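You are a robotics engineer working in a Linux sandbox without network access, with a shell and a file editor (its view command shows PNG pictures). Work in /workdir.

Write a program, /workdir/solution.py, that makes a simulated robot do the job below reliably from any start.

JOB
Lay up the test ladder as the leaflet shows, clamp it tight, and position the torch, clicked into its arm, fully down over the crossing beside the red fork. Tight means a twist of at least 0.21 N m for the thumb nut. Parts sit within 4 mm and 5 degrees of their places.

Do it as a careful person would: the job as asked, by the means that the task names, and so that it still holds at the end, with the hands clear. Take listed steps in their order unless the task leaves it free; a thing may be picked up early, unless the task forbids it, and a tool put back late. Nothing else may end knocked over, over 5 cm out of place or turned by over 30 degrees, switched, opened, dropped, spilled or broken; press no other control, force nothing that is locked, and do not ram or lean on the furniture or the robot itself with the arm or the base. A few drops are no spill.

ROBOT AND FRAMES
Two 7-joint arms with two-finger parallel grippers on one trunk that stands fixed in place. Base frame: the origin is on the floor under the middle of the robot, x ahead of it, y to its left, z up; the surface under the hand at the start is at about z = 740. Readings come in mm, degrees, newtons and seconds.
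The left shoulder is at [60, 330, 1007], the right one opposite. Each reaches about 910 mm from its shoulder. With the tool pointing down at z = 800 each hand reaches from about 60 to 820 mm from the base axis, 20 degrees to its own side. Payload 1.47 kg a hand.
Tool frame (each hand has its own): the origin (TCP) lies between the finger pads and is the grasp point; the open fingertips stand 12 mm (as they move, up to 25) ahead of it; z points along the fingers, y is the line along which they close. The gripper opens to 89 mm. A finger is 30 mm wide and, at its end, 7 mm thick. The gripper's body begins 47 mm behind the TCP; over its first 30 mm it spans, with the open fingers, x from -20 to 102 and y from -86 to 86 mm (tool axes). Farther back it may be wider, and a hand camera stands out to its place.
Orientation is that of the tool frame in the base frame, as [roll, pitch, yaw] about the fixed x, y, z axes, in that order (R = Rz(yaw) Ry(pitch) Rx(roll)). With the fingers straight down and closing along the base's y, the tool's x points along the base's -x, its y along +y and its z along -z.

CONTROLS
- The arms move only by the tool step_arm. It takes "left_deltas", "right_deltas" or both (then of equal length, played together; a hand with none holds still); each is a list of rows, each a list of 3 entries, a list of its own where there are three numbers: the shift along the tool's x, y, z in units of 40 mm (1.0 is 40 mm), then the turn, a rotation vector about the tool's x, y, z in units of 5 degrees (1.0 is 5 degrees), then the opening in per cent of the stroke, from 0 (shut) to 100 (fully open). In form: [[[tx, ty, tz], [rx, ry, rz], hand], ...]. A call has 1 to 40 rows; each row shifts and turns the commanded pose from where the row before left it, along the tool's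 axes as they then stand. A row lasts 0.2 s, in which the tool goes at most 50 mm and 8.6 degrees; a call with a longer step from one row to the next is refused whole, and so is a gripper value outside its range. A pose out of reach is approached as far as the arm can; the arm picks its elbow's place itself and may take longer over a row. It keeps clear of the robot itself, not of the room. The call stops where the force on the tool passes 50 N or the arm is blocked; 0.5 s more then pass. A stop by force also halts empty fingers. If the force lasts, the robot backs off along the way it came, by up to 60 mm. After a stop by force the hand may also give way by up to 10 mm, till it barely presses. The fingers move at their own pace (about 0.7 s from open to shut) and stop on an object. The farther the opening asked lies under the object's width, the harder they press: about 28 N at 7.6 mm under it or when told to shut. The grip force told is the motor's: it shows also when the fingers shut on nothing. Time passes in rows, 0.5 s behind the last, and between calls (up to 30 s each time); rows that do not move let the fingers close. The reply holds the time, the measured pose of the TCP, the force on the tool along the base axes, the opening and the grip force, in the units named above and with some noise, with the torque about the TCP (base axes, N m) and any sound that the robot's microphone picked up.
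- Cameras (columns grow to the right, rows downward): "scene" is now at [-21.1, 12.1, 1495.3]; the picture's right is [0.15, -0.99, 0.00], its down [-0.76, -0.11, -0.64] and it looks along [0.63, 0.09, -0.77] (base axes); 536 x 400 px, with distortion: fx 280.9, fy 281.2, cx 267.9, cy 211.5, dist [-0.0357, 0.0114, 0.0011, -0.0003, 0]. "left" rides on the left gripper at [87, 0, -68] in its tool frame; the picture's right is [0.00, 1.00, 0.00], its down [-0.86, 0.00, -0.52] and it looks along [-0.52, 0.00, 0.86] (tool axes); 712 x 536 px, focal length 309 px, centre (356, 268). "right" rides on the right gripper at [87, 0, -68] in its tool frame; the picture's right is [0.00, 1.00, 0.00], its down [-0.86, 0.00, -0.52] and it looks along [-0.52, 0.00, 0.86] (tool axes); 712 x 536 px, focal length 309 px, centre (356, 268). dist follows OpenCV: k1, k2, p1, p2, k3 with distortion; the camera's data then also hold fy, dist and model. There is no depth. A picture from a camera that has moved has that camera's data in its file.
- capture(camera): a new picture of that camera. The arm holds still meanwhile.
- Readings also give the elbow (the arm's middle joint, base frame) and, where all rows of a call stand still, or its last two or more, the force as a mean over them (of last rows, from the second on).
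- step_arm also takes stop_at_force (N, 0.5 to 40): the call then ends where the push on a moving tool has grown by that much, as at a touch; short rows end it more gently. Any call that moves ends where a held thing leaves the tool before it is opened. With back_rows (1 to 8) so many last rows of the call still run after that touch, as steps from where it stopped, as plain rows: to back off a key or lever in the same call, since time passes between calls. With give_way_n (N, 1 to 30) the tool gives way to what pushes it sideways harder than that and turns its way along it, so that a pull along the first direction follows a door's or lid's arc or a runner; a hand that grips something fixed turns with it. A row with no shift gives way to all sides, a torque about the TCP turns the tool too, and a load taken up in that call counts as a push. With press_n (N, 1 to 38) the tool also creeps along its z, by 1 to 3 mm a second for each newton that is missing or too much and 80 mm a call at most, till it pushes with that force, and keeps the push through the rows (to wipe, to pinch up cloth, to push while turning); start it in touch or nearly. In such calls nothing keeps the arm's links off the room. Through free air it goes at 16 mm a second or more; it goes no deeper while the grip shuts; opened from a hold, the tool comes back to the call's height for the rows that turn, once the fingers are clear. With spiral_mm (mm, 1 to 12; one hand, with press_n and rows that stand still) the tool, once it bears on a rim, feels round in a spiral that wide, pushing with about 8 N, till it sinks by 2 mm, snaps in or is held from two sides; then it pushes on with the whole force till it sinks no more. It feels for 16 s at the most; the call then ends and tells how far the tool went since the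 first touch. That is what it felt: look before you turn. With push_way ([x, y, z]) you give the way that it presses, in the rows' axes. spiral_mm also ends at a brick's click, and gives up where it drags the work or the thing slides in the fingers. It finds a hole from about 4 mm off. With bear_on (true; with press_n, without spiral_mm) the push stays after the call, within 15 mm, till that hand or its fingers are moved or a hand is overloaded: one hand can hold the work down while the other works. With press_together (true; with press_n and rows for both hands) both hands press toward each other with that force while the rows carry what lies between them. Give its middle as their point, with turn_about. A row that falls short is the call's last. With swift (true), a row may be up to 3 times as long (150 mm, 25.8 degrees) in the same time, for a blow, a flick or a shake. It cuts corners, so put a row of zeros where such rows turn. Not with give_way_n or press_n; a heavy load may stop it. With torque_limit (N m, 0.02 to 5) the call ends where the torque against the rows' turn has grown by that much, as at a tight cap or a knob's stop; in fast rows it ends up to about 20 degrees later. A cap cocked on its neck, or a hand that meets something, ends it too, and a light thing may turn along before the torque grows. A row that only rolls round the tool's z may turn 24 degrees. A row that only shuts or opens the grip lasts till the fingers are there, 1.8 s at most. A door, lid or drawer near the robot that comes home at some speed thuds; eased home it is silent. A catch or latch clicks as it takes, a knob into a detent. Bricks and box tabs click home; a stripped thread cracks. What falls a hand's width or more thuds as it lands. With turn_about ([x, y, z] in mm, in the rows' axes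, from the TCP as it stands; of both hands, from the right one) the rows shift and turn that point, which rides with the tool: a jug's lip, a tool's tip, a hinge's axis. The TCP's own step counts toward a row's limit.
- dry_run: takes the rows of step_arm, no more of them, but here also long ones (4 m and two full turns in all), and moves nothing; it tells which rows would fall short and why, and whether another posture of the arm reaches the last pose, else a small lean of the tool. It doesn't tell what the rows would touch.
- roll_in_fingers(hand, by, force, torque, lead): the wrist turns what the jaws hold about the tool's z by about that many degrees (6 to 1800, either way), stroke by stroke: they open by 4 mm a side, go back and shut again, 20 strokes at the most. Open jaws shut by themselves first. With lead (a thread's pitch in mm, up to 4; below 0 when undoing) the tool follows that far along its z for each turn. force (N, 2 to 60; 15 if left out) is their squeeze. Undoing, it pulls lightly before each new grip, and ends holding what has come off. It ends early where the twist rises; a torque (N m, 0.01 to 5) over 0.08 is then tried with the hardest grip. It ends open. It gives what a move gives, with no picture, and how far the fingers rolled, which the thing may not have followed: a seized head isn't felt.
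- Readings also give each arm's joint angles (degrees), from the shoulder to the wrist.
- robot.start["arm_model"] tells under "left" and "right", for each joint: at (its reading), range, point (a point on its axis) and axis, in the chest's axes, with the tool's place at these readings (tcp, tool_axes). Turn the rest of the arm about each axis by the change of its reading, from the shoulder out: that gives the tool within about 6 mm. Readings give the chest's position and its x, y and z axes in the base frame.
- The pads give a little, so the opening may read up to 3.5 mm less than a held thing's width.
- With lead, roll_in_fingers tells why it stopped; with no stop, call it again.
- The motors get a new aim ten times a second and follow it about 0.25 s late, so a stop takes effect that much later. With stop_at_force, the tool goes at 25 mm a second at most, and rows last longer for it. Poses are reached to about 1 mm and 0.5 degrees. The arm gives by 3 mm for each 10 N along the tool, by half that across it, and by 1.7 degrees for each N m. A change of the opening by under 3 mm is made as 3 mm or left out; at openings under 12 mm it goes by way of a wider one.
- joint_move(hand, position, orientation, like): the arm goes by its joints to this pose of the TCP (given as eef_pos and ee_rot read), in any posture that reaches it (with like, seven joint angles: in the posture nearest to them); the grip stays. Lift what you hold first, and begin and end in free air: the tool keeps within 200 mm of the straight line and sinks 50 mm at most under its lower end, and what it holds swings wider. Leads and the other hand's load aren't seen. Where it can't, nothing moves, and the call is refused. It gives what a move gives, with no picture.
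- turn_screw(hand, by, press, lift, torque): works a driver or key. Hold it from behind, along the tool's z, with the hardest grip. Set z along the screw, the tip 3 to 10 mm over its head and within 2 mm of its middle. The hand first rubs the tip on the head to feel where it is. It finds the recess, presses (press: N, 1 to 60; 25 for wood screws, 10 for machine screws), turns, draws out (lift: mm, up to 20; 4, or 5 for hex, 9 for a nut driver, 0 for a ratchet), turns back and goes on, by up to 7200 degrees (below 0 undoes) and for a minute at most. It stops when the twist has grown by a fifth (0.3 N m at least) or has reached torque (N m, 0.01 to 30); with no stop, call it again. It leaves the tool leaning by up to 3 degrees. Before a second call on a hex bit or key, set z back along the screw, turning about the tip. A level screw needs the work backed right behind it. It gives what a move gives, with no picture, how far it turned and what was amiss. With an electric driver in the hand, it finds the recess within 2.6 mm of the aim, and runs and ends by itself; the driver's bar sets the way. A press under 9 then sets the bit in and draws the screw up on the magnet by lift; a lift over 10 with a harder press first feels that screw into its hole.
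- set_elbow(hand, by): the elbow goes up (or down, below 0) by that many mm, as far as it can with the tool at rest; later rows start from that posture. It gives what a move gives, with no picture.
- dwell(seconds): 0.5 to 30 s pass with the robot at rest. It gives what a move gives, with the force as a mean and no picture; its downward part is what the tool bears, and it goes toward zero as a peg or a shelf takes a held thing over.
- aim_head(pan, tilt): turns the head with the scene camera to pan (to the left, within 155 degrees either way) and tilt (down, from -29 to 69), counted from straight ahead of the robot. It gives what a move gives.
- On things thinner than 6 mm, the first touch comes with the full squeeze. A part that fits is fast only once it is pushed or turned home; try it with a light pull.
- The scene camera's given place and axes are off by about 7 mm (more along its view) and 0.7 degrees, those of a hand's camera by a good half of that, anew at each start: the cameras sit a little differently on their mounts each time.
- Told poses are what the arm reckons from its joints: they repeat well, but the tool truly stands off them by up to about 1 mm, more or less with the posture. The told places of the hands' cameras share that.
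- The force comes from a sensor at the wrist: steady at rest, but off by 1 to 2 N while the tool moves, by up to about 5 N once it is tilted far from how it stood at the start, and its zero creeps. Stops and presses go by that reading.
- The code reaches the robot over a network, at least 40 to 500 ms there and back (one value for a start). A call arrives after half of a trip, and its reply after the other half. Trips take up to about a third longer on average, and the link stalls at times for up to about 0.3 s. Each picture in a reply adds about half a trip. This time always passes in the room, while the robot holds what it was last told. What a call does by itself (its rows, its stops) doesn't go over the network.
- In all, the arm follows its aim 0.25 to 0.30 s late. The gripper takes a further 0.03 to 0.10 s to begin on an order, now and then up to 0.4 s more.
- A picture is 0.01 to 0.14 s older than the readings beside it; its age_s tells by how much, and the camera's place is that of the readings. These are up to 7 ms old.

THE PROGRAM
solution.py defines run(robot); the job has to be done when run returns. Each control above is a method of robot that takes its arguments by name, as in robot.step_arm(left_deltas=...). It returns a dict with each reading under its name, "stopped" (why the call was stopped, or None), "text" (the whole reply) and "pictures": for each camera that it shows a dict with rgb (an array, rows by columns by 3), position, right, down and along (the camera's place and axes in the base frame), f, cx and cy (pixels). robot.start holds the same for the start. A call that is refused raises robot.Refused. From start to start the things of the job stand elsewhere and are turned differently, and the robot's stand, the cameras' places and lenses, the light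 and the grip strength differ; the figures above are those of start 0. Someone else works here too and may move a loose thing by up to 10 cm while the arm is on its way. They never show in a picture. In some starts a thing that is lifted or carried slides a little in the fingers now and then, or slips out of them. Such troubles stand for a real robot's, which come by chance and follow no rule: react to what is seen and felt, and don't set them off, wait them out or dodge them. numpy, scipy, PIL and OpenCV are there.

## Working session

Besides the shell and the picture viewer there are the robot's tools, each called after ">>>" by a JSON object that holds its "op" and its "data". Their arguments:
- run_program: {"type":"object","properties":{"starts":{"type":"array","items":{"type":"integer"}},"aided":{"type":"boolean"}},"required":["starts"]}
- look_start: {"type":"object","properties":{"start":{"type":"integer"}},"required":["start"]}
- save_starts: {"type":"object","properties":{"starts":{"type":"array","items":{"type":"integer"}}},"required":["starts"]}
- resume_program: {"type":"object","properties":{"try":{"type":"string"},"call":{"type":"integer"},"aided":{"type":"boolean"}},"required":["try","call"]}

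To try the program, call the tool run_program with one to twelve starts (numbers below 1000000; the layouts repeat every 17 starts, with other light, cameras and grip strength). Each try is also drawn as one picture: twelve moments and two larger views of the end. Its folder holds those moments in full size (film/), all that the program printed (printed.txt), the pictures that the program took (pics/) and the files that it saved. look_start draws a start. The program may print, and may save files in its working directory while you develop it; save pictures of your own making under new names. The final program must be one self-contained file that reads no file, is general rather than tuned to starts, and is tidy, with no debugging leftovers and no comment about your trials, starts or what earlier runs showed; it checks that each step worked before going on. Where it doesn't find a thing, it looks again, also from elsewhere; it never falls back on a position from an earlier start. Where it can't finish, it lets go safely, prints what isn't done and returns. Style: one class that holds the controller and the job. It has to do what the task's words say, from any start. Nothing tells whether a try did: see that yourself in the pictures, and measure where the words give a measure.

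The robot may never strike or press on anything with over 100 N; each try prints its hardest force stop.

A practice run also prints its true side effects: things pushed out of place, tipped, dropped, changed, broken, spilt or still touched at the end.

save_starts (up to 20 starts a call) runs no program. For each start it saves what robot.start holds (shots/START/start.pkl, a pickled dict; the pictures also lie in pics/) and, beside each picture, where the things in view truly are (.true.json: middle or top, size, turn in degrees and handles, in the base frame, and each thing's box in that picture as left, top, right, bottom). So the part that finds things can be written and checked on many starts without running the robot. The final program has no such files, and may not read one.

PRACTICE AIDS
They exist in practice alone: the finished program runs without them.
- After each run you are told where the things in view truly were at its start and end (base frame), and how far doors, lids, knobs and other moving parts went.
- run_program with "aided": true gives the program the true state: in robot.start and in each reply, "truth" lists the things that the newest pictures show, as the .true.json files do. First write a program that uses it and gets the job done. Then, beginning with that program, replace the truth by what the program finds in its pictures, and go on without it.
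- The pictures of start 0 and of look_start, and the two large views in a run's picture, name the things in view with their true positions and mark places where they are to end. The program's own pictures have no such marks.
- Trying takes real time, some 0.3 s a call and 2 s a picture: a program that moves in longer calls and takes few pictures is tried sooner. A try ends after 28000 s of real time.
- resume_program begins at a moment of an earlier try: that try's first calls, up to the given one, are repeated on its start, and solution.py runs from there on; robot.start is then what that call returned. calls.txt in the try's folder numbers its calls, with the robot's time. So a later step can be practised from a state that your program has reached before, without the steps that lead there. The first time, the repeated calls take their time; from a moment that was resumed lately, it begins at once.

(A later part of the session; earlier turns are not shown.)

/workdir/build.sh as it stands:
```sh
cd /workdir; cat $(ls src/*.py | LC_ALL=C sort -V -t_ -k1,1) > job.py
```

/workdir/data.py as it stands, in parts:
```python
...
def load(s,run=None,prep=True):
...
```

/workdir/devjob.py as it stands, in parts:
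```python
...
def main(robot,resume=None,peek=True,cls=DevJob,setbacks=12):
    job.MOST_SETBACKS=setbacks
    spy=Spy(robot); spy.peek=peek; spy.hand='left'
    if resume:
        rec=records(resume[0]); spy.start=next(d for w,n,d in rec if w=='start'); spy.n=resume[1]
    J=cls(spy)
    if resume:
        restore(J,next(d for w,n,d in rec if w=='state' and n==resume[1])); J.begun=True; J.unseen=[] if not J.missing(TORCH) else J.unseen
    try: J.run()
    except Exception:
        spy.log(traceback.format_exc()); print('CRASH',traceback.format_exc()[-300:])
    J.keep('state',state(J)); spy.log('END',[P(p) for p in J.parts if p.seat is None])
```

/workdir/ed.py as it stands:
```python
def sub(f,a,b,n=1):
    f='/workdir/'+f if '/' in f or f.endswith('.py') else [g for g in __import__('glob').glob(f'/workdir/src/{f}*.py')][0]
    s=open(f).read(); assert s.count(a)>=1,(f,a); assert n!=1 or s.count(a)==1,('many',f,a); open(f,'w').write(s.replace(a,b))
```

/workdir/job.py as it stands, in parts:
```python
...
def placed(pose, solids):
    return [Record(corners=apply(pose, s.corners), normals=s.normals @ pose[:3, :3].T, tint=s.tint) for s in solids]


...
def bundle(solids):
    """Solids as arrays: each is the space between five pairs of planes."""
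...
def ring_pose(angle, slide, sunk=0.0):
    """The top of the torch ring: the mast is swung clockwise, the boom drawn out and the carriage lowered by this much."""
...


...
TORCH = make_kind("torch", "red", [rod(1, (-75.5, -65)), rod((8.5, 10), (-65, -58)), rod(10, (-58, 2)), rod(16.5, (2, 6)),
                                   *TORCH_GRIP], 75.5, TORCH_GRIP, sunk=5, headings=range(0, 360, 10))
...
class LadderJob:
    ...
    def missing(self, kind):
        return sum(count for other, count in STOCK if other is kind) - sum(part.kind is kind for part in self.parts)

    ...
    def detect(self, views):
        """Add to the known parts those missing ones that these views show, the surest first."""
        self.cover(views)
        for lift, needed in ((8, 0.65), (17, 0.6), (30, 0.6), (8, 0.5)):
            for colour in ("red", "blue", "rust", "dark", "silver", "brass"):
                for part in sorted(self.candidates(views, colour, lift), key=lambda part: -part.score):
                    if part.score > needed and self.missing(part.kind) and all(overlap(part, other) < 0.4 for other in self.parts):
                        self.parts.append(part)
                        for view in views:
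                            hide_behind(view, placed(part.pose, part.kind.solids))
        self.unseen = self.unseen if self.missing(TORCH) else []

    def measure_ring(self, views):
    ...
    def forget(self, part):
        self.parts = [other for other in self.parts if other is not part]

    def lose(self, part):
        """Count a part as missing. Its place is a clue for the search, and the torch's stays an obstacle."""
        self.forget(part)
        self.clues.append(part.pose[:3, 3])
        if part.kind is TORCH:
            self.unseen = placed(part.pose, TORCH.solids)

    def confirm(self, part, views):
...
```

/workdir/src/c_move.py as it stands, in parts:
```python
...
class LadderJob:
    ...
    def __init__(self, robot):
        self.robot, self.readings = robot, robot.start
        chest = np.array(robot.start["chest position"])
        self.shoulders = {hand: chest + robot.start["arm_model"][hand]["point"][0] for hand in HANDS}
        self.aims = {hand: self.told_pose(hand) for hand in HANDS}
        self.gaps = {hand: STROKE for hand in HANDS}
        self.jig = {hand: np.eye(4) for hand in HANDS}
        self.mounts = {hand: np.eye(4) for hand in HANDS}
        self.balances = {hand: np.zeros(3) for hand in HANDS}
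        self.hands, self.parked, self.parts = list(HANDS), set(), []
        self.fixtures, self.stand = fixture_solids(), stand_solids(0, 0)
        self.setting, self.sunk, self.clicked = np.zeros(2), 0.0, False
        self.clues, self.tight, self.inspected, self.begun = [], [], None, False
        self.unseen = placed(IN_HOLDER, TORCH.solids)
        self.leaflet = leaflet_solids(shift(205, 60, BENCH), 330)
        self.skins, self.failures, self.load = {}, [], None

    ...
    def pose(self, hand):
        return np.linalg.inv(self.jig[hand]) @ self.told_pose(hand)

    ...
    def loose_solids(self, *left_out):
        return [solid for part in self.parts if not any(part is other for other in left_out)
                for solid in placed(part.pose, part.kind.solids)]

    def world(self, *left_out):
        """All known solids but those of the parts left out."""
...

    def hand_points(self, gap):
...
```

```bash
cd /workdir; sed -n '/^632 /,/^640 /p' runs/027_start5/trace.txt | sed -e "s/\[[^]]*\] \[[^]]*\] \[(/(/" -e 's/"left joints allow[^)]*)//' -e 's/the force on the tool changed[^)]*)//g'| cut -c1-260; python3 - <<'E'
from ed import sub
sub('c_','''        self.unseen = placed(IN_HOLDER, TORCH.solids)
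''','')
sub('c_','''        """All known solids but those of the parts left out."""
        return bundle(self.fixtures + self.stand + self.leaflet + self.unseen + self.loose_solids(*left_out))
''','''        """All known solids but those of the parts left out. A torch that is missing may stand in its holder or ring."""
        solids = self.fixtures + self.stand + self.leaflet + self.loose_solids(*left_out)
        if self.missing(TORCH) and not (self.load and self.load.kind is TORCH):
            solids += placed(IN_HOLDER, TORCH.solids) + placed(ring_pose(*self.setting, self.sunk), TORCH.solids) * self.begun
        return bundle(solids)
''')
sub('f_find','''        self.unseen = self.unseen if self.missing(TORCH) else []
''','')
sub('f_track','''    def lose(self, part):
        """Count a part as missing. Its place is a clue for the search, and the torch's stays an obstacle."""
        self.forget(part)
        self.clues.append(part.pose[:3, 3])
        if part.kind is TORCH:
            self.unseen = placed(part.pose, TORCH.solids)
''','''    def lose(self, part):
        """Count a part as missing; its place is a clue for the search."""
        self.forget(part)
        self.clues.append(part.pose[:3, 3])
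''')
sub('./devjob.py',"; J.unseen=[] if not J.missing(TORCH) else J.unseen","")
sub('./rp.py',"; J.unseen=[] if not J.missing(TORCH) else J.unseen","")
E
sh build.sh
```

```text
632 t=1403.3 step_arm {'left_deltas': 22, 'stop_at_force': 4.5} [463.8, 32.9, 957.4] [179.7, 0.0, -149.2] [0.1, -0.1, -1.5] 28.7 (]
633 t=1404.6 step_arm {'left_deltas': 3} [463.7, 31.9, 1002.8] [179.7, 0.0, -149.2] [0.0, -0.1, -2.0] 28.7 (]
634 t=1405.9 step_arm {'left_deltas': 3} [465.7, 32.5, 939.0] [-179.9, 0.3, -149.0] [-0.1, 1.5, 8.0] 28.7 (]
635 t=1408.7 step_arm {'left_deltas': 18, 'stop_at_force': 17} [467.8, 30.2, 915.7] [-179.5, 0.7, -149.0] [1.0, -1.6, -0.8] 28.7 ('stopped', "stopped in row 10 (left hand): , (, ('heard', 'snap'), ('stopped in row 10 (left hand)', "]
636 t=1411.1 step_arm {'left_deltas': 27, 'stop_at_force': 17} [468.6, 30.5, 915.7] [-179.6, 0.7, -149.2] [0.6, -0.9, -1.4] 28.7 ('stopped', "stopped in row 8 (left hand): , (, ('stopped in row 8 (left hand)', "]
637 t=1412.2 step_arm {'left_deltas': 2} [465.4, 32.3, 915.7] [-179.5, 0.7, -148.3] [5.2, -4.1, -3.8] 28.7 (]
638 t=1413.3 step_arm {'left_deltas': 2} [464.8, 32.9, 915.7] [-179.5, 0.7, -148.4] [5.1, -3.8, -2.3] 28.7 (]
639 t=1414.4 step_arm {'left_deltas': 2} [463.1, 33.4, 916.0] [-179.5, 0.6, -148.4] [4.9, -3.5, -2.6] 28.7 (]
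640 t=1416.1 step_arm {'left_deltas': 2} [463.0, 33.4, 916.1] [-179.6, 0.6, -148.3] [-0.1, -0.2, 0.1] 43.9 (]
```

```bash
cd /workdir; ls; wc -l src/*.py job.py; cat solution.py; cat build.sh; cat devjob.py
```

```text
__pycache__
all7.sh
all9.sh
an.py
build.sh
cal1.py
cal2.py
cal8.pkl
data.py
dev.py
devjob.py
ds
ed.py
g2.py
geo.py
job.py
lay.py
lg.sh
lib0.py
lib1.py
mont.py
o.png
pics
prep.py
rp.py
runs
s1.py
s2.py
s3.py
s4.py
s5.py
s6.py
s7.py
shots
sol_survey.py
solution.py
src
start0
t1.py
t10.py
t11.py
t2.py
t3.py
t4.py
t5.py
t6.py
t7.py
t8.py
t9.py
tr.py
v
views8.pkl
   283 src/a1_head.py
    54 src/a2_kinds.py
   119 src/a3_grips.py
   147 src/b1_view.py
   166 src/b2_colour.py
   296 src/c_move.py
   143 src/d_look.py
    20 src/e_survey.py
   105 src/f_find.py
    48 src/f_track.py
   153 src/g_plan.py
   218 src/h_handle.py
   101 src/i_job.py
  1853 job.py
  3706 total
import sys; sys.path.insert(0,'/workdir')
import devjob
def run(robot): devjob.main(robot,('024_start5',567))
cd /workdir; cat $(ls src/*.py | LC_ALL=C sort -V -t_ -k1,1) > job.py
"""Development subclass: logs everything, keeps states for resuming."""
from dev import *
import os, gc
KN={k.name:k for k,_ in STOCK}
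TN={'locating pin':PIN,'thumb nut':NUT,'ladder rung':RUNG,'long curved bar':LONG_BAR,'short curved bar':SHORT_BAR,'clamp strap':STRAP,'tacking torch':TORCH}
SEATS=[s for _,ss in LAYERS for s in ss]
def R(a,n=1): return np.round(np.asarray(a,float),n).tolist()
def mid(kind,pose):
    q=kind.points; return apply(pose,(q.min(0)+q.max(0))/2)
def P(part): return f"{part.kind.name}{R(part.pose[:3,3],0)}z{R(part.pose[:3,2],2)}{'S' if part.seat is not None else ''}"
def show(p):
    if not p: return 'None'
    f=lambda q:f"t{angle_between(q.tool[:3,2],-Z):.0f} g{q.gap:.0f} c{q.cost:.0f}"
    return f"{P(p.part)}{'' if p.final else ' ASIDE'}->{R(p.goal[:3,3],0)} {p.hand[0]} C{p.cost:.0f} [{f(p.pick)}] [{f(p.put)} d{(p.put.tool@p.held)[2,3]-p.goal[2,3]:.0f}]"
SKIP=('robot','fixtures','skins','parts','tight','inspected','load','spy','meta')
def state(J):
    d={k:v for k,v in vars(J).items() if k not in SKIP}
    d['readings']={k:v for k,v in J.readings.items() if k not in('pictures','truth')}
    idx=lambda s:next((i for i,t in enumerate(SEATS) if t is s),None)
    d['_parts']=[({k:v for k,v in vars(p).items() if k not in('kind','seat')},p.kind.name,idx(p.seat)) for p in J.parts]
    d['_tight']=[idx(s) for s in J.tight]; d['_inspected']=getattr(J.inspected,'name',None)
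    return d
def restore(J,d):
    vars(J).update({k:v for k,v in d.items() if k[0]!='_'})
    J.parts=[Record(**r,kind=KN[n],seat=None if i is None else SEATS[i]) for r,n,i in d['_parts']]
    J.tight=[SEATS[i] for i in d['_tight']]; J.inspected=KN.get(d['_inspected'])
def records(run):
    out=[]
    with open(f'/workdir/runs/{run}/meta.pkl','rb') as f:
        while True:
            try: out.append(pickle.load(f))
            except (EOFError,pickle.UnpicklingError): return out
class DevJob(LadderJob):
    resumed=False
    def __init__(self,spy):
        self.spy=spy; self.meta=open('meta.pkl','wb'); super().__init__(spy)
        self.keep('start',{k:v for k,v in spy.start.items() if k!='pictures'})
    def keep(self,what,d): pickle.dump((what,self.spy.n,d),self.meta); self.meta.flush()
    def log(self,*a): self.spy.log(*a)
    def true(self,kind,pose,hand=None):
        T=self.spy.truth; L=T['things'] if isinstance(T,dict) else (T or [])
        inv=np.linalg.inv(self.jig[hand or self.spy.hand]); c=mid(kind,pose)
        C=[(apply(inv,np.array(t['centre'],float))-c,t) for t in L if TN.get(t['name']) is kind]
        if not C: return ''
        d,t=min(C,key=lambda x:np.linalg.norm(x[0])); return f"true-own {R(d)} tilt {t.get('tilt')} yaw {t.get('yaw')}"
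    def look(self,hand):
        v=super().look(hand); self.spy.hand=hand; v.n=self.spy.n
        self.keep('view',dict(hand=hand,gap=v.gap,tool=v.tool,truth=self.spy.truth,load=self.load and (self.load.kind.name,self.load.held))); return v
    def calibrate(self,h,v,r):
        x=super().calibrate(h,v,r); self.log('cal',h,len(v),round(x,2),R(self.jig[h][:3,3]),R(turn_vector(self.jig[h]),2),R(self.mounts[h][:3,3]),R(turn_vector(self.mounts[h]),2)); return x
    def measure_ring(self,views):
        ok=super().measure_ring(views); self.log('ring',ok,R(self.setting),R(self.sunk),R(ring_pose(*self.setting)[:2,3])); return ok
    def route(self,*a,**k):
        t=time.process_time(); s=super().route(*a,**k); t=time.process_time()-t
        if t>1.5 or not s: self.log('route',a[0],R(a[1][:3,3],0),R(a[2][:3,3],0),f'{t:.1f}s',s and len(s))
        return s
    def detect(self,views):
        old=list(self.parts); super().detect(views)
        self.log('detect',len(views),'views:',*[P(p)+f'{p.score:.2f}' for p in self.parts if not any(p is o for o in old)],'missing',{k.name:self.missing(k) for k,_ in STOCK if self.missing(k)})
    def measure(self,views,guesses,*l):
        self.spy.last=super().measure(views,guesses,*l); return self.spy.last
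    def confirm(self,part,views,*a,**k):
        before=part.pose; self.spy.last=Record(score=9,pose=before); ok=super().confirm(part,views,*a,**k); f=self.spy.last
        self.log('confirm' if ok else 'NOT CONFIRMED',P(part),f'sc {f.score:.2f} moved {misplacement(part.kind,before,f.pose):.1f}',[v and v.n for v in views],self.true(part.kind,f.pose)); return ok
    def step(self):
        gc.collect(); self.keep('state',state(self)); self.log('STEP'); return super().step()
    def carry_out(self,plan):
        self.log('PLAN',show(plan)); return super().carry_out(plan)
    def take(self,plan):
        super().take(plan); self.log('took',show(plan),'gap',self.gap(plan.hand))
    def travel(self,hand,*a):
        super().travel(hand,*a)
        if self.load and self.spy.peek:
            v=self.look(hand); L=self.load; self.log('in hand',self.true(L.kind,self.pose(hand)@L.held),'gap',self.gap(hand),'x',R(self.pose(hand)[:3,0],2))
    def feel(self,hand,goal,*a):
        h=super().feel(hand,goal,*a)
        if h>2.5: self.log('felt short',round(h,1),'at',R(self.pose(hand)[:3,3],0),'F',self.readings[hand+'_ft_force'])
        return h
    def ease_in(self,*a):
        h=super().ease_in(*a); self.log('EASED',h); return h
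    def steer(self,hand,goal):
        a=self.pose(hand); super().steer(hand,goal); self.log('steered',R(a[:3,3]),'->',R(self.pose(hand)[:3,3]),'goal',R(goal[:2,3]),'aim',R(self.aim(hand)[:3,3]),self.readings[hand+'_ft_force'])
    def drag(self,*a):
        self.log('DRAG from',R(self.setting),R(a[0]),len(a)); super().drag(*a); self.log('dragged',R(self.setting))
    def tighten(self,nut):
        self.log('TIGHTEN',P(nut)); super().tighten(nut)
    def attempt(self,action,*a):
        def logged(*a):
            try: action(*a)
            except (RuntimeError,self.robot.Refused) as e:
                self.log('SETBACK',e,'<',*[f.name for f in traceback.extract_tb(e.__traceback__)[::-1][:5]]); raise
        return super().attempt(logged,*a)
def main(robot,resume=None,peek=True,cls=DevJob,setbacks=12):
    job.MOST_SETBACKS=setbacks
    spy=Spy(robot); spy.peek=peek; spy.hand='left'
    if resume:
        rec=records(resume[0]); spy.start=next(d for w,n,d in rec if w=='start'); spy.n=resume[1]
    J=cls(spy)
    if resume:
        restore(J,next(d for w,n,d in rec if w=='state' and n==resume[1])); J.begun=True
    try: J.run()
    except Exception:
        spy.log(traceback.format_exc()); print('CRASH',traceback.format_exc()[-300:])
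    J.keep('state',state(J)); spy.log('END',[P(p) for p in J.parts if p.seat is None])
```

```bash
cd /workdir; cat src/a1_head.py src/a2_kinds.py src/a3_grips.py
```

```text
"""Lay up the test ladder in its jig, clamp it, and set the torch over the marked crossing.

Lengths are in mm, angles in degrees, poses are 4x4 matrices. Unless a name says otherwise they
are in the jig frame: its origin lies under the middle of the two outer pin holes, x points from
the inner forks to the outer ones, and z is the height over the floor.

The hand cameras are first calibrated on the jig. Parts are found by colour and measured by fitting
their outlines to several pictures; grasps and paths are chosen against a solid model of the bench.
"""
from itertools import chain, islice, product, zip_longest
from types import SimpleNamespace as Record

import cv2
import numpy as np
from scipy.optimize import least_squares
from scipy.spatial import cKDTree
from scipy.spatial.transform import Rotation

X, Y, Z = np.eye(3)
HANDS = ("left", "right")
STROKE = 88.9
CAMERA, CAMERA_AXES = np.array([87.0, 0.0, -68.0]), np.array([[0, 1, 0], [-0.86, 0, -0.52], [-0.52, 0, 0.86]])
BENCH, PLATE = 740.0, 760.0
BENCH_X, BENCH_Y = (-209.0, 430.0), (-700.0, 690.0)
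FENCE = 800.0
ARC_CENTRE = -471.2
FORK_ANGLES = (16.5, 11.0, 5.5, 0.0, -5.5, -11.0, -16.5)
RED_FORK = -11.0
MAST = np.array([60.0, -260.0])
HOLDER = np.array([140.5, -149.5])
RING_WIDTH, RING_UP, TORCH_UP, CARRIAGE_TRAVEL = 38.0, 903.0, 901.0, 40.0
THREAD_PITCH, THREAD_LENGTH, NUT_TORQUE = 1.25, 7.5, 0.3
TOLERANCE = 4.0
MOST_STEPS, MOST_SETBACKS = 150, 25
GREEN, GREY, BLUE, RED, DARK, STEEL, OTHER = range(7)
USUAL_SHADES = {GREEN: (4.8, -0.28, -0.2), GREY: (5.13, -0.13, -0.11)}
CELL, HOVER = 4.0, 45.0
NEIGHBOURS = np.array([[(0, 0), (6, 0), (-6, 0), (0, 6), (0, -6)]])


# ---------------------------------------------------------------- poses and solids

def unit(vectors):
    return vectors / np.maximum(np.linalg.norm(vectors, axis=-1, keepdims=True), 1e-9)


def dot(first, second):
    return np.sum(first * second, axis=-1)


def ramp(values, zero, one):
    return np.clip((values - zero) / (one - zero), 0, 1)


def angle_between(first, second):
    return np.degrees(np.arccos(np.clip(dot(unit(first), unit(second)), -1, 1)))


def shift(x, y, z):
    pose = np.eye(4)
    pose[:3, 3] = x, y, z
    return pose


def turn(axis, angle=1.0):
    pose = np.eye(4)
    pose[:3, :3] = Rotation.from_rotvec(np.asarray(axis, float) * angle, degrees=True).as_matrix()
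    return pose


def swing(first, second):
    """The smallest turn that takes one direction to another."""
    across = np.cross(first, second)
    if np.linalg.norm(across) < 1e-6:
        across = np.cross(first, [0.6, 0.64, 0.48])
    return turn(unit(across), angle_between(first, second))


def turn_vector(pose):
    return Rotation.from_matrix(pose[..., :3, :3]).as_rotvec(degrees=True)


def apply(pose, points):
    return points @ pose[:3, :3].T + pose[:3, 3]


def on_arc(angle, radius, height):
    """The frame at this place on the jig's arcs, with x pointing outward."""
    return shift(ARC_CENTRE, 0, height) @ turn(Z, angle) @ shift(radius, 0, 0)


def taper(first, second, tint=OTHER):
    """The solid between two level rectangles, each given as (xs, ys, z)."""
    corners = [(x, y, z) for xs, ys, z in (first, second) for x in xs for y in ys]
    normals = unit(np.array([X, Y, Z, Y + Z, Y - Z]))
    return Record(corners=np.array(corners, float), normals=normals, tint=tint)


def block(xs, ys, zs, tint=OTHER):
    return taper((xs, ys, zs[0]), (xs, ys, zs[1]), tint)


def rod(radius, zs, tint=OTHER):
    """A cylinder about the z axis, or a cone if two radii are given."""
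    angles = np.linspace(0, 2 * np.pi, 24, endpoint=False)
    corners = [(r * np.cos(a), r * np.sin(a), z) for r, z in zip(np.broadcast_to(radius, 2), zs) for a in angles]
    return Record(corners=np.array(corners), normals=unit(np.array([X, Y, Z, X + Y, X - Y])), tint=tint)


def placed(pose, solids):
    return [Record(corners=apply(pose, s.corners), normals=s.normals @ pose[:3, :3].T, tint=s.tint) for s in solids]


def bent(radius, half_angle, count, make):
    """Solids along an arc that passes the origin along z and bulges toward x."""
    step = 2 * half_angle / count
    half = radius * np.tan(np.radians(step / 2))
    return [solid for k in range(count) for solid in
            placed(along_arc(radius, step * (k + 0.5) - half_angle), [make((-half, half))])]


def along_arc(radius, angle):
    return shift(-radius, 0, 0) @ turn(Y, -angle) @ shift(radius, 0, 0)


def skin(solids, spacing):
    """Points all over these solids."""
    points = []
    for solid in solids:
        if len(solid.corners) == 8:
            grid = solid.corners.reshape(2, 2, 2, 3)
        else:
            grid = solid.corners.reshape(2, -1, 3)[:, ::3]
        for axis in range(3 if grid.ndim == 4 else 1):
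            first, last = np.take(grid, 0, axis), np.take(grid, 1, axis)
            count = int(np.ceil(np.linalg.norm(last - first, axis=-1).max() / spacing)) + 1
            grid = np.linspace(first, last, count, axis=axis)
        outer = np.ones(grid.shape[:-1], bool)
        if grid.ndim == 4:
            outer[1:-1, 1:-1, 1:-1] = False
        points.append(grid[outer])
    return np.concatenate(points)


def bundle(solids):
    """Solids as arrays: each is the space between five pairs of planes."""
    spans = [solid.corners @ solid.normals.T for solid in solids]
    return Record(normals=np.array([solid.normals for solid in solids]),
                  near=np.array([span.min(0) for span in spans]), far=np.array([span.max(0) for span in spans]),
                  low=np.array([solid.corners.min(0) for solid in solids]),
                  high=np.array([solid.corners.max(0) for solid in solids]))


def clearance(points, world, enough=15.0):
    """The least distance from these points to the bundled solids, as far as it is under `enough`."""
    close = np.flatnonzero(np.all((world.low < points.max(0) + enough) & (world.high > points.min(0) - enough), 1))
    if not len(close):
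        return enough
    points = points[points[:, 2] < world.high[close, 2].max() + enough]
    pairs = np.ones((len(points), len(close)), bool)
    for axis in range(3):
        pairs &= points[:, axis, None] > world.low[close, axis] - enough
        pairs &= points[:, axis, None] < world.high[close, axis] + enough
    point, solid = np.nonzero(pairs)
    solid = close[solid]
    along = np.einsum("ij,ikj->ik", points[point], world.normals[solid])
    return np.maximum(along - world.far[solid], world.near[solid] - along).max(1).min(initial=enough)


def hit_depths(origin, rays, solid):
    """How far along each ray the solid begins; infinite for a miss."""
    spans, rates = solid.normals @ (solid.corners - origin).T, solid.normals @ rays.T
    rates[np.abs(rates) < 1e-9] = 1e-9
    first, second = spans.min(1, keepdims=True) / rates, spans.max(1, keepdims=True) / rates
    enter, leave = np.minimum(first, second).max(0), np.maximum(first, second).min(0)
    return np.where((enter < leave) & (enter > 0), enter, np.inf)


# ---------------------------------------------------------------- what things look like

def fingertip(gap):
    """How far the fingertips stand ahead of the TCP."""
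    return np.sqrt(55.0 ** 2 - (gap / 2 - 9) ** 2) - 29.6


def finger_solids(gap):
    tip, inner = fingertip(gap), gap / 2
    return [solid for side in (0, 180) for solid in placed(turn(Z, side), [
        block((-15, 15), (inner, inner + 7), (tip - 7.5, tip)),
        block((-15, 15), (inner, inner + 13.7), (tip - 41, tip - 7.5))])]


def linkage_solids(gap):
    tip, inner = fingertip(gap), gap / 2
    knee_y, knee_z = 56 + 0.39 * gap, tip - 61 - 0.25 * gap
    return [solid for side in (0, 180) for solid in placed(turn(Z, side), [
        taper(((-15, 15), (inner + 2, inner + 17), tip - 40), ((-15, 15), (inner + 2, knee_y), knee_z)),
        taper(((-10, 10), (40, knee_y), knee_z), ((-10, 10), (40, 58), -92))])]


HAND_BODY = [taper(((-25, 25), (-58, 58), -44), ((-42, 42), (-54, 54), -150)),
             block((-43, 43), (-58, 58), (-190, -150)), block((-60, -30), (-22, 22), (-122, -78)),
             block((72, 118), (-21, 21), (-103, -58)), block((35, 80), (-9, 9), (-132, -82))]
PLATE_SOLID = block((-139.3, 91), (-210, 210), (BENCH, PLATE), GREY)
RAIL_SOLID = block((120.5, 161), (-179.5, 205.3), (BENCH, 757.7), BLUE)
HOLES = [on_arc(angle, radius, PLATE) for angle in (13.75, -13.75) for radius in (485, 425)]
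STUDS = [on_arc(angle, 455, 0) for angle in (21, -21)]


def ground_height(xs, ys):
    heights = np.full(np.shape(xs), BENCH)
    for solid in (PLATE_SOLID, RAIL_SOLID):
        low, high = solid.corners.min(0), solid.corners.max(0)
        heights = np.where((xs > low[0]) & (xs < high[0]) & (ys > low[1]) & (ys < high[1]), high[2], heights)
    return heights


def fixture_solids():
    """Everything on the bench that stays where it is."""
    solids = [block(BENCH_X, BENCH_Y, (BENCH - 40, BENCH), GREEN), PLATE_SOLID, RAIL_SOLID,
              block((15, 105), (-310, -210), (BENCH, PLATE), GREY),
              block((-139, -119), (-94, 96), (BENCH, PLATE + 0.1), DARK)]
    for angle, (radius, flip) in product(FORK_ANGLES, ((522, 0), (388, 180))):
        tint = RED if (angle, radius) == (RED_FORK, 522) else DARK
        solids += placed(on_arc(angle, radius, PLATE) @ turn(Z, flip), [
            block((0, 12), (5, 10.5), (0, 26), tint), block((0, 12), (-10.5, -5), (0, 26), tint),
            block((12, 17.5), (-10.5, 10.5), (0, 26), tint)])
    for side in (1, -1):
        for radius in (513.2, 396.8):
            solids += placed(on_arc(13.75 * side, radius, PLATE), [block((-5.2, 5.2), (-7, 7), (0, 14), DARK)])
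        for radius in (500, 410):
            solids += placed(on_arc(20.2 * side, radius, PLATE), [block((-8, 8), (0, 10 * side), (0, 14), DARK)])
        for x in (77, -125):
            solids += placed(shift(x, 196 * side, PLATE), [rod(9, (0, 7), STEEL)])
    for stud in STUDS:
        solids += placed(stud, [rod(10, (PLATE, 782), DARK), rod(4, (782, 805), STEEL)])
    for y in (-15, -71):
        solids += placed(shift(140, y, 0), [rod(3, (758, 768), STEEL)])
    solids += placed(shift(*HOLDER, 0), [rod(17, (756, 840), DARK)])
    solids += [block((x - 8, x + 8), (224, 425), (BENCH, 752), DARK) for x in (-132.5, -2.5, 127.5)]
    solids += [block((-184, 86), (y - 8, y + 8), (BENCH, 752), DARK) for y in (-367.5, -447.5)]
    return solids + placed(shift(*MAST, 0), [rod(35, (PLATE, 766), DARK), rod(26, (766, 787), RED)])


def ring_pose(angle, slide, sunk=0.0):
    """The top of the torch ring: the mast is swung clockwise, the boom drawn out and the carriage lowered by this much."""
    return shift(*MAST, 0) @ turn(Z, -angle) @ shift(-103 - slide, -38, RING_UP - sunk)


def stand_setting(point):
    """The angle and slide that bring the ring over a point."""
    x, y = point[:2] - MAST
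    reach = np.sqrt(x * x + y * y - 38 ** 2)
    return np.array([np.degrees(np.arctan2(y, -x) + np.arctan2(38, reach)), reach - 103])


def stand_solids(angle, slide, sunk=0.0):
    """The mast with its carriage, boom and ring."""
    solids = [block((-14, 14), (-14, 14), (787, 946), STEEL), block((-18, 18), (-18, 18), (820, 828), DARK),
              block((-17, 17), (-17, 17), (946, 951), DARK)]
    solids += placed(shift(0, -38, -sunk), [block((-20, 20), (-15, 57), (868, 914), RED), rod(11, (914, 950), DARK)])
    solids += placed(shift(-slide, -38, -sunk), [block((-86, 126), (-10, 10), (881, 901), STEEL),
                                                 block((126, 132), (-13, 13), (878, 904), DARK)])
    solids += placed(shift(-103 - slide, -38, -sunk), [rod(RING_WIDTH / 2, (879, 903), DARK)])
    return placed(shift(*MAST, 0) @ turn(Z, -angle), solids)


def leaflet_solids(pose, half_width=210):
    """The leaflet on its stand, from the middle of its lower edge."""
    return placed(pose @ turn(Y, 30), [block((0, 60), (-half_width, half_width), (-10, 305))])


def other_hand(hand):
    return HANDS[hand == "left"]


LOOKING_TURNS = [(turn(Z, toward) @ turn(Y, lean) @ turn(Z, yaw - toward) @ turn(Y, 180))[:3, :3]
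                 for lean, toward in [(0, 0), *product((18, 36), range(0, 360, 45))] for yaw in range(0, 360, 20)]
SEARCH_PLACES = ((330, -330, 0), (560, -100, 35), (100, -560, -35))
SURVEY_PLACES = ((-150, 0, 750), (-30, 400, 750), (170, 330, 750), (170, 80, 750), (170, -170, 750), (160, -370, 750),
                 (-90, -380, 750), (*HOLDER, 905))
LADDER_PLACES = ((-35, 95, 775), (-35, -95, 775))
FURTHER_PLACES = [(x, y, 750) for y in (90, -70, 250, -240, 410, -400, 570, -560) for x in (-120, 30, 200)]


# ---------------------------------------------------------------- the loose parts

LYING = turn(X, 90)


def make_kind(name, colour, solids, half, shown=None, bend=1e5, sunk=-np.inf, grain=2.5, **traits):
    """A kind of part. Its z axis runs along it, `half` each way, and `shown` are the solids that have its colour.

    What is below `sunk` may stand in a hole.
    """
    points = skin(solids, 4)
    return Record(name=name, colour=colour, solids=solids, half=half, shown=shown or solids, bend=bend, grain=grain,
                  points=points, body=points[points[:, 2] > sunk], **traits)


def along(kind, distance):
    return along_arc(kind.bend, np.degrees(distance / kind.bend))


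def spine(kind, distances):
    angles = np.asarray(distances) / kind.bend
    return kind.bend * np.column_stack([np.cos(angles) - 1, 0 * angles, np.sin(angles)])


def make_bar(name, colour, radius):
    return make_kind(name, colour, bent(radius, 20, 10, lambda zs: rod(7, zs)), radius * np.radians(20), bend=radius,
                     grain=5, headings=range(0, 360, 3))


def tipped(angle, height, count):
    """Poses over the origin, with the axis this far from upright toward all sides."""
    return [shift(0, 0, height) @ turn(Z, 360 * k / count) @ turn(Y, angle) for k in range(count)]


PIN = make_kind("pin", "brass", [rod((4, 5), (-23, -20)), rod(5, (-20, -7)), rod(7, (-7, 15)), rod((7, 4), (15, 23))], 23,
                sunk=-6, grain=2,
                likely=tipped(0, 23, 1) + tipped(0, 7, 1) + tipped(90, 7, 8) + tipped(49, 18, 6) + tipped(180, 23, 1))
NUT = make_kind("nut", "brass", [rod(8.5, (-8.5, -3.5)), rod(14.2, (-3.5, 8.5))], 8.5,
                likely=tipped(0, 8.5, 1) + tipped(180, 8.5, 1) + tipped(50, 13, 5) + tipped(90, 14, 6) + tipped(130, 13, 5))
RUNG = make_kind("rung", "silver", [rod(4, (-77.5, 77.5))], 77.5, grain=2, headings=range(0, 180, 3))
LONG_BAR, SHORT_BAR = make_bar("long bar", "rust", 500), make_bar("short bar", "dark", 410)
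STRAP = make_kind("strap", "blue", bent(455, 21, 10, lambda zs: block((-11.5, 11.5), (-5, 5), zs)) + [
    solid for angle in (21, -21) for solid in placed(along_arc(455, angle) @ turn(X, 90), [rod(11.5, (-5, 5))])],
    178, bend=455, grain=4, headings=range(0, 360, 3))
TORCH_GRIP = [rod(14.5, (6, 63)), rod((14.5, 11), (63, 68)), rod(7, (68, 75.5))]
TORCH = make_kind("torch", "red", [rod(1, (-75.5, -65)), rod((8.5, 10), (-65, -58)), rod(10, (-58, 2)), rod(16.5, (2, 6)),
                                   *TORCH_GRIP], 75.5, TORCH_GRIP, sunk=5, headings=range(0, 360, 10))
RING = make_kind("ring", "black", [rod(RING_WIDTH / 2, (-24, 0))], 12)
LEAFLET = make_kind("leaflet", "plate", placed(turn(Y, 30), [block((-2, 60), (-228, 228), (0, 305))]), 0,
                    placed(turn(Y, 30), [block((0, 1), (y, y + 140), (0, 90)) for y in (-210, -70, 70)]), grain=6)
STOCK = ((TORCH, 1), (STRAP, 1), (LONG_BAR, 1), (SHORT_BAR, 1), (RUNG, 7), (NUT, 2), (PIN, 4))
IN_HOLDER = shift(*HOLDER, 836.5)


def style(side, leans, depths, places, rolls=(0,), edges=(0,)):
    """Grips that come from one side of a part: 0 is its top end, 90 across it. The first value in each list is the best.

    They lean away from that side, overreach the point held by a depth, hold that point at a place along the part,
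    are rolled about the part, and have it toward an edge of the fingers.
    """
    for lean, depth, place, roll, edge, flip in product(leans, depths, places, rolls, edges, (0, 180)):
        sine, cosine = abs(np.sin(np.radians(lean))), np.cos(np.radians(lean))
        inset = min(15.0, depth / (2 * sine + 1e-6)) + edge
        behind = (depth - inset * sine) / cosine
        if abs(15 - inset) < 13.4 and behind > 1.2:
            yield Record(turn=turn(Z, roll) @ turn(Y, 180 + side + lean), flip=turn(Z, flip), place=place,
                         across=np.copysign(1, lean) * (15 - inset), behind=behind,
                         cost=0.15 * abs(lean) + 2 * max(0, depths[0] - depth) + 0.2 * abs(place - places[0])
                         + 0.8 * abs(roll - rolls[0]) + 0.8 * abs(edge))


def equip(kind, width, gaps, lift, drops, symmetries, rests, *styles, leeway=2.5):
    """Give a kind of part what is needed to handle it.

    It is `width` wide between the fingers, which come at it open by one of `gaps`. It is free of any seat after
    a rise of `lift`, and may be let go one of `drops` over its own; it has entered that if it
    bears within `leeway` over its goal. `rests` are the ways it can be set down.
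    """
    grips, body = list(chain(*styles)), bundle(HAND_BODY)
    tools = np.array([along(kind, grip.place) @ grip.turn @ shift(grip.across, 0, grip.behind - fingertip(width)) @ grip.flip
                      for grip in grips])
    fitting = [clearance(apply(np.linalg.inv(tool), kind.points), body) > 5 for tool in tools]
    vars(kind).update(width=width, gaps=gaps, lift=lift, drops=drops, symmetries=np.array(symmetries), rests=rests, leeway=leeway,
                      grips=tools[fitting], grip_costs=np.array([grip.cost for grip in grips])[fitting])


def both_ways(*values):
    return [0, *values, *(-value for value in values)]


def flat_rests(height, count):
    return [shift(0, 0, height) @ turn(Z, 30 * k) @ LYING for k in range(count)]


SPINS = [turn(Z, angle) for angle in (*range(0, 360, 15), 5, -5, 10, -10)]
FLIPS = [np.eye(4), turn(X, 180)]
equip(PIN, 14, (26, 20), 20, (0, 4, 7), SPINS, tipped(0, 23, 1) + tipped(90, 7, 8),
      style(0, (0, 12, 24, 36, 48), (10, 5.5), (7,), edges=both_ways(8)),
      style(90, (0, -14, -28, -36, -45, -54, -62, 20, 36, 54), (6.8, 4.5), (5, 9, 1)))
equip(NUT, 28.8, (42, 35), 16, (0,), SPINS, tipped(0, 8.5, 1) + tipped(90, 15.5, 8),
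      style(0, (0, 8, 16, 26), (6, 3.5), (2.5,), edges=both_ways(9)), style(0, (36, 45, 54, 62), (10.5, 6), (2.5,), edges=both_ways(3.5)),
      style(180, (0, 20, 36, 48, 56, 62), (8,), (0,), edges=(0, 2, 3.5)), style(90, both_ways(12, 25), (8, 4), (2.5,), edges=both_ways(9)))
equip(RUNG, 8, (22, 15), 16, (0, 3, 6), [flip @ spin for flip in FLIPS for spin in SPINS], flat_rests(4, 6),
      style(90, (0, 15, 28, 40), (7, 3.8, 2.3), both_ways(20, 40, 58)))
for bar in (LONG_BAR, SHORT_BAR):
    equip(bar, 14.5, (28, 20), 34, (0, 3), FLIPS, flat_rests(7, 12),
          style(90, both_ways(12, 24), (6, 4, 2.5), both_ways(24, 48), [90 + roll for roll in both_ways(9, 17, 25)]))
equip(STRAP, 23, (36, 30), 27, (0, 3, 6), FLIPS, flat_rests(5, 12), style(90, both_ways(12, 24), (4.5, 2.5), both_ways(24, 48), (90,)))
equip(TORCH, 28.5, (44, 37), 86, (0,), SPINS, tipped(92, 14.5, 12),
      style(0, (0, 10, 20, 30), (16,), (46,)), style(90, (0, -20, -36, -45, -54, 20), (12,), (28, 42)), leeway=12)

CROSSING = on_arc(RED_FORK, 500, 0)[:3, 3]
LAYERS = ((PIN, [hole @ shift(0, 0, 7) for hole in HOLES]),
          (LONG_BAR, [on_arc(0, 500, 767) @ LYING]), (SHORT_BAR, [on_arc(0, 410, 767) @ LYING]),
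          (RUNG, [on_arc(angle, 455, 778) @ turn(Z, 90) @ LYING for angle in FORK_ANGLES]),
          (STRAP, [on_arc(0, 455, 787) @ LYING]), (NUT, [stud @ shift(0, 0, 800.5) for stud in STUDS]))


def raised(height, pose):
    return shift(0, 0, height) @ pose


def squared(kind, pose):
    """The same place of a round part, spun so that its x axis is as upright as it can be."""
    if kind.bend < 1e5:
        return pose
    return pose @ turn(Z, np.degrees(np.arctan2(pose[2, 1], pose[2, 0])))


def misplacement(kind, pose, goal):
    """How far the ends and the middle of a part lie from where they would be at the goal."""
    points = spine(kind, np.array([-1, 0, 1]) * max(kind.half, 23))
    return min(np.linalg.norm(apply(pose, points) - apply(goal @ flip, points), axis=1).max()
               for flip in FLIPS[:1 if kind.colour in ("brass", "red") else 2])


def seat_near(kind, pose, within):
    """The seat in which a part at this pose lies, and its exact place there: a nut may be higher up on its stud."""
    for other, seats in LAYERS:
        for seat in seats if other is kind else ():
            place = raised(np.clip(pose[2, 3] - seat[2, 3], 0, THREAD_LENGTH * (kind is NUT)), seat)
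            if misplacement(kind, pose, place) < within:
                return seat, place
    return None, None


def tidy_poses(kind, pose):
    """Poses near this one in which such a part rests squarely, each with the ways in which it may still be adjusted."""
    x, y = pose[:2, 3]
    place = seat_near(kind, pose, 7)[1]
    if place is not None:
        return [(place, (1.5, 1.5, 1.5, 0.1, 0.1, 0.1))]
    sideways, level = (9, 9, 0.1, 0.1, 0.1, 0.1), (9, 0.1, 9, 0.1, 9, 0.1)
    if kind.colour == "brass":
        return [(shift(x, y, ground_height(x, y)) @ rest, sideways) for rest in kind.likely[:2]]
    if kind is TORCH:
        upright = IN_HOLDER if pose[2, 3] < 850 else shift(*pose[:3, 3])
        return [(upright, (3, 3, 3, 0.1, 0.1, 0.1))] if misplacement(kind, pose, upright) < 20 else []
    flat = turn(Z, np.degrees(np.arctan2(pose[0, 2], -pose[1, 2]))) @ LYING
    poses = [shift(x, y, height + kind.rests[0][2, 3]) @ flat @ roll for height in (BENCH, 752) for roll in (np.eye(4), turn(Z, 180))]
    return [(tidy, level) for tidy in poses[::2 if kind is RUNG else 1] if misplacement(kind, pose, tidy) < 5]


def in_ring(torch):
    return torch.pose[2, 2] > 0.98 and torch.pose[2, 3] > TORCH_UP - CARRIAGE_TRAVEL - 8


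def over_ladder(points):
    """Whether any of these points lies where the ladder is built."""
    radii, angles = np.hypot(points[:, 0] - ARC_CENTRE, points[:, 1]), np.arctan2(points[:, 1], points[:, 0] - ARC_CENTRE)
    return bool(np.any((radii > 374) & (radii < 536) & (np.abs(angles) < np.radians(24.5))))
```

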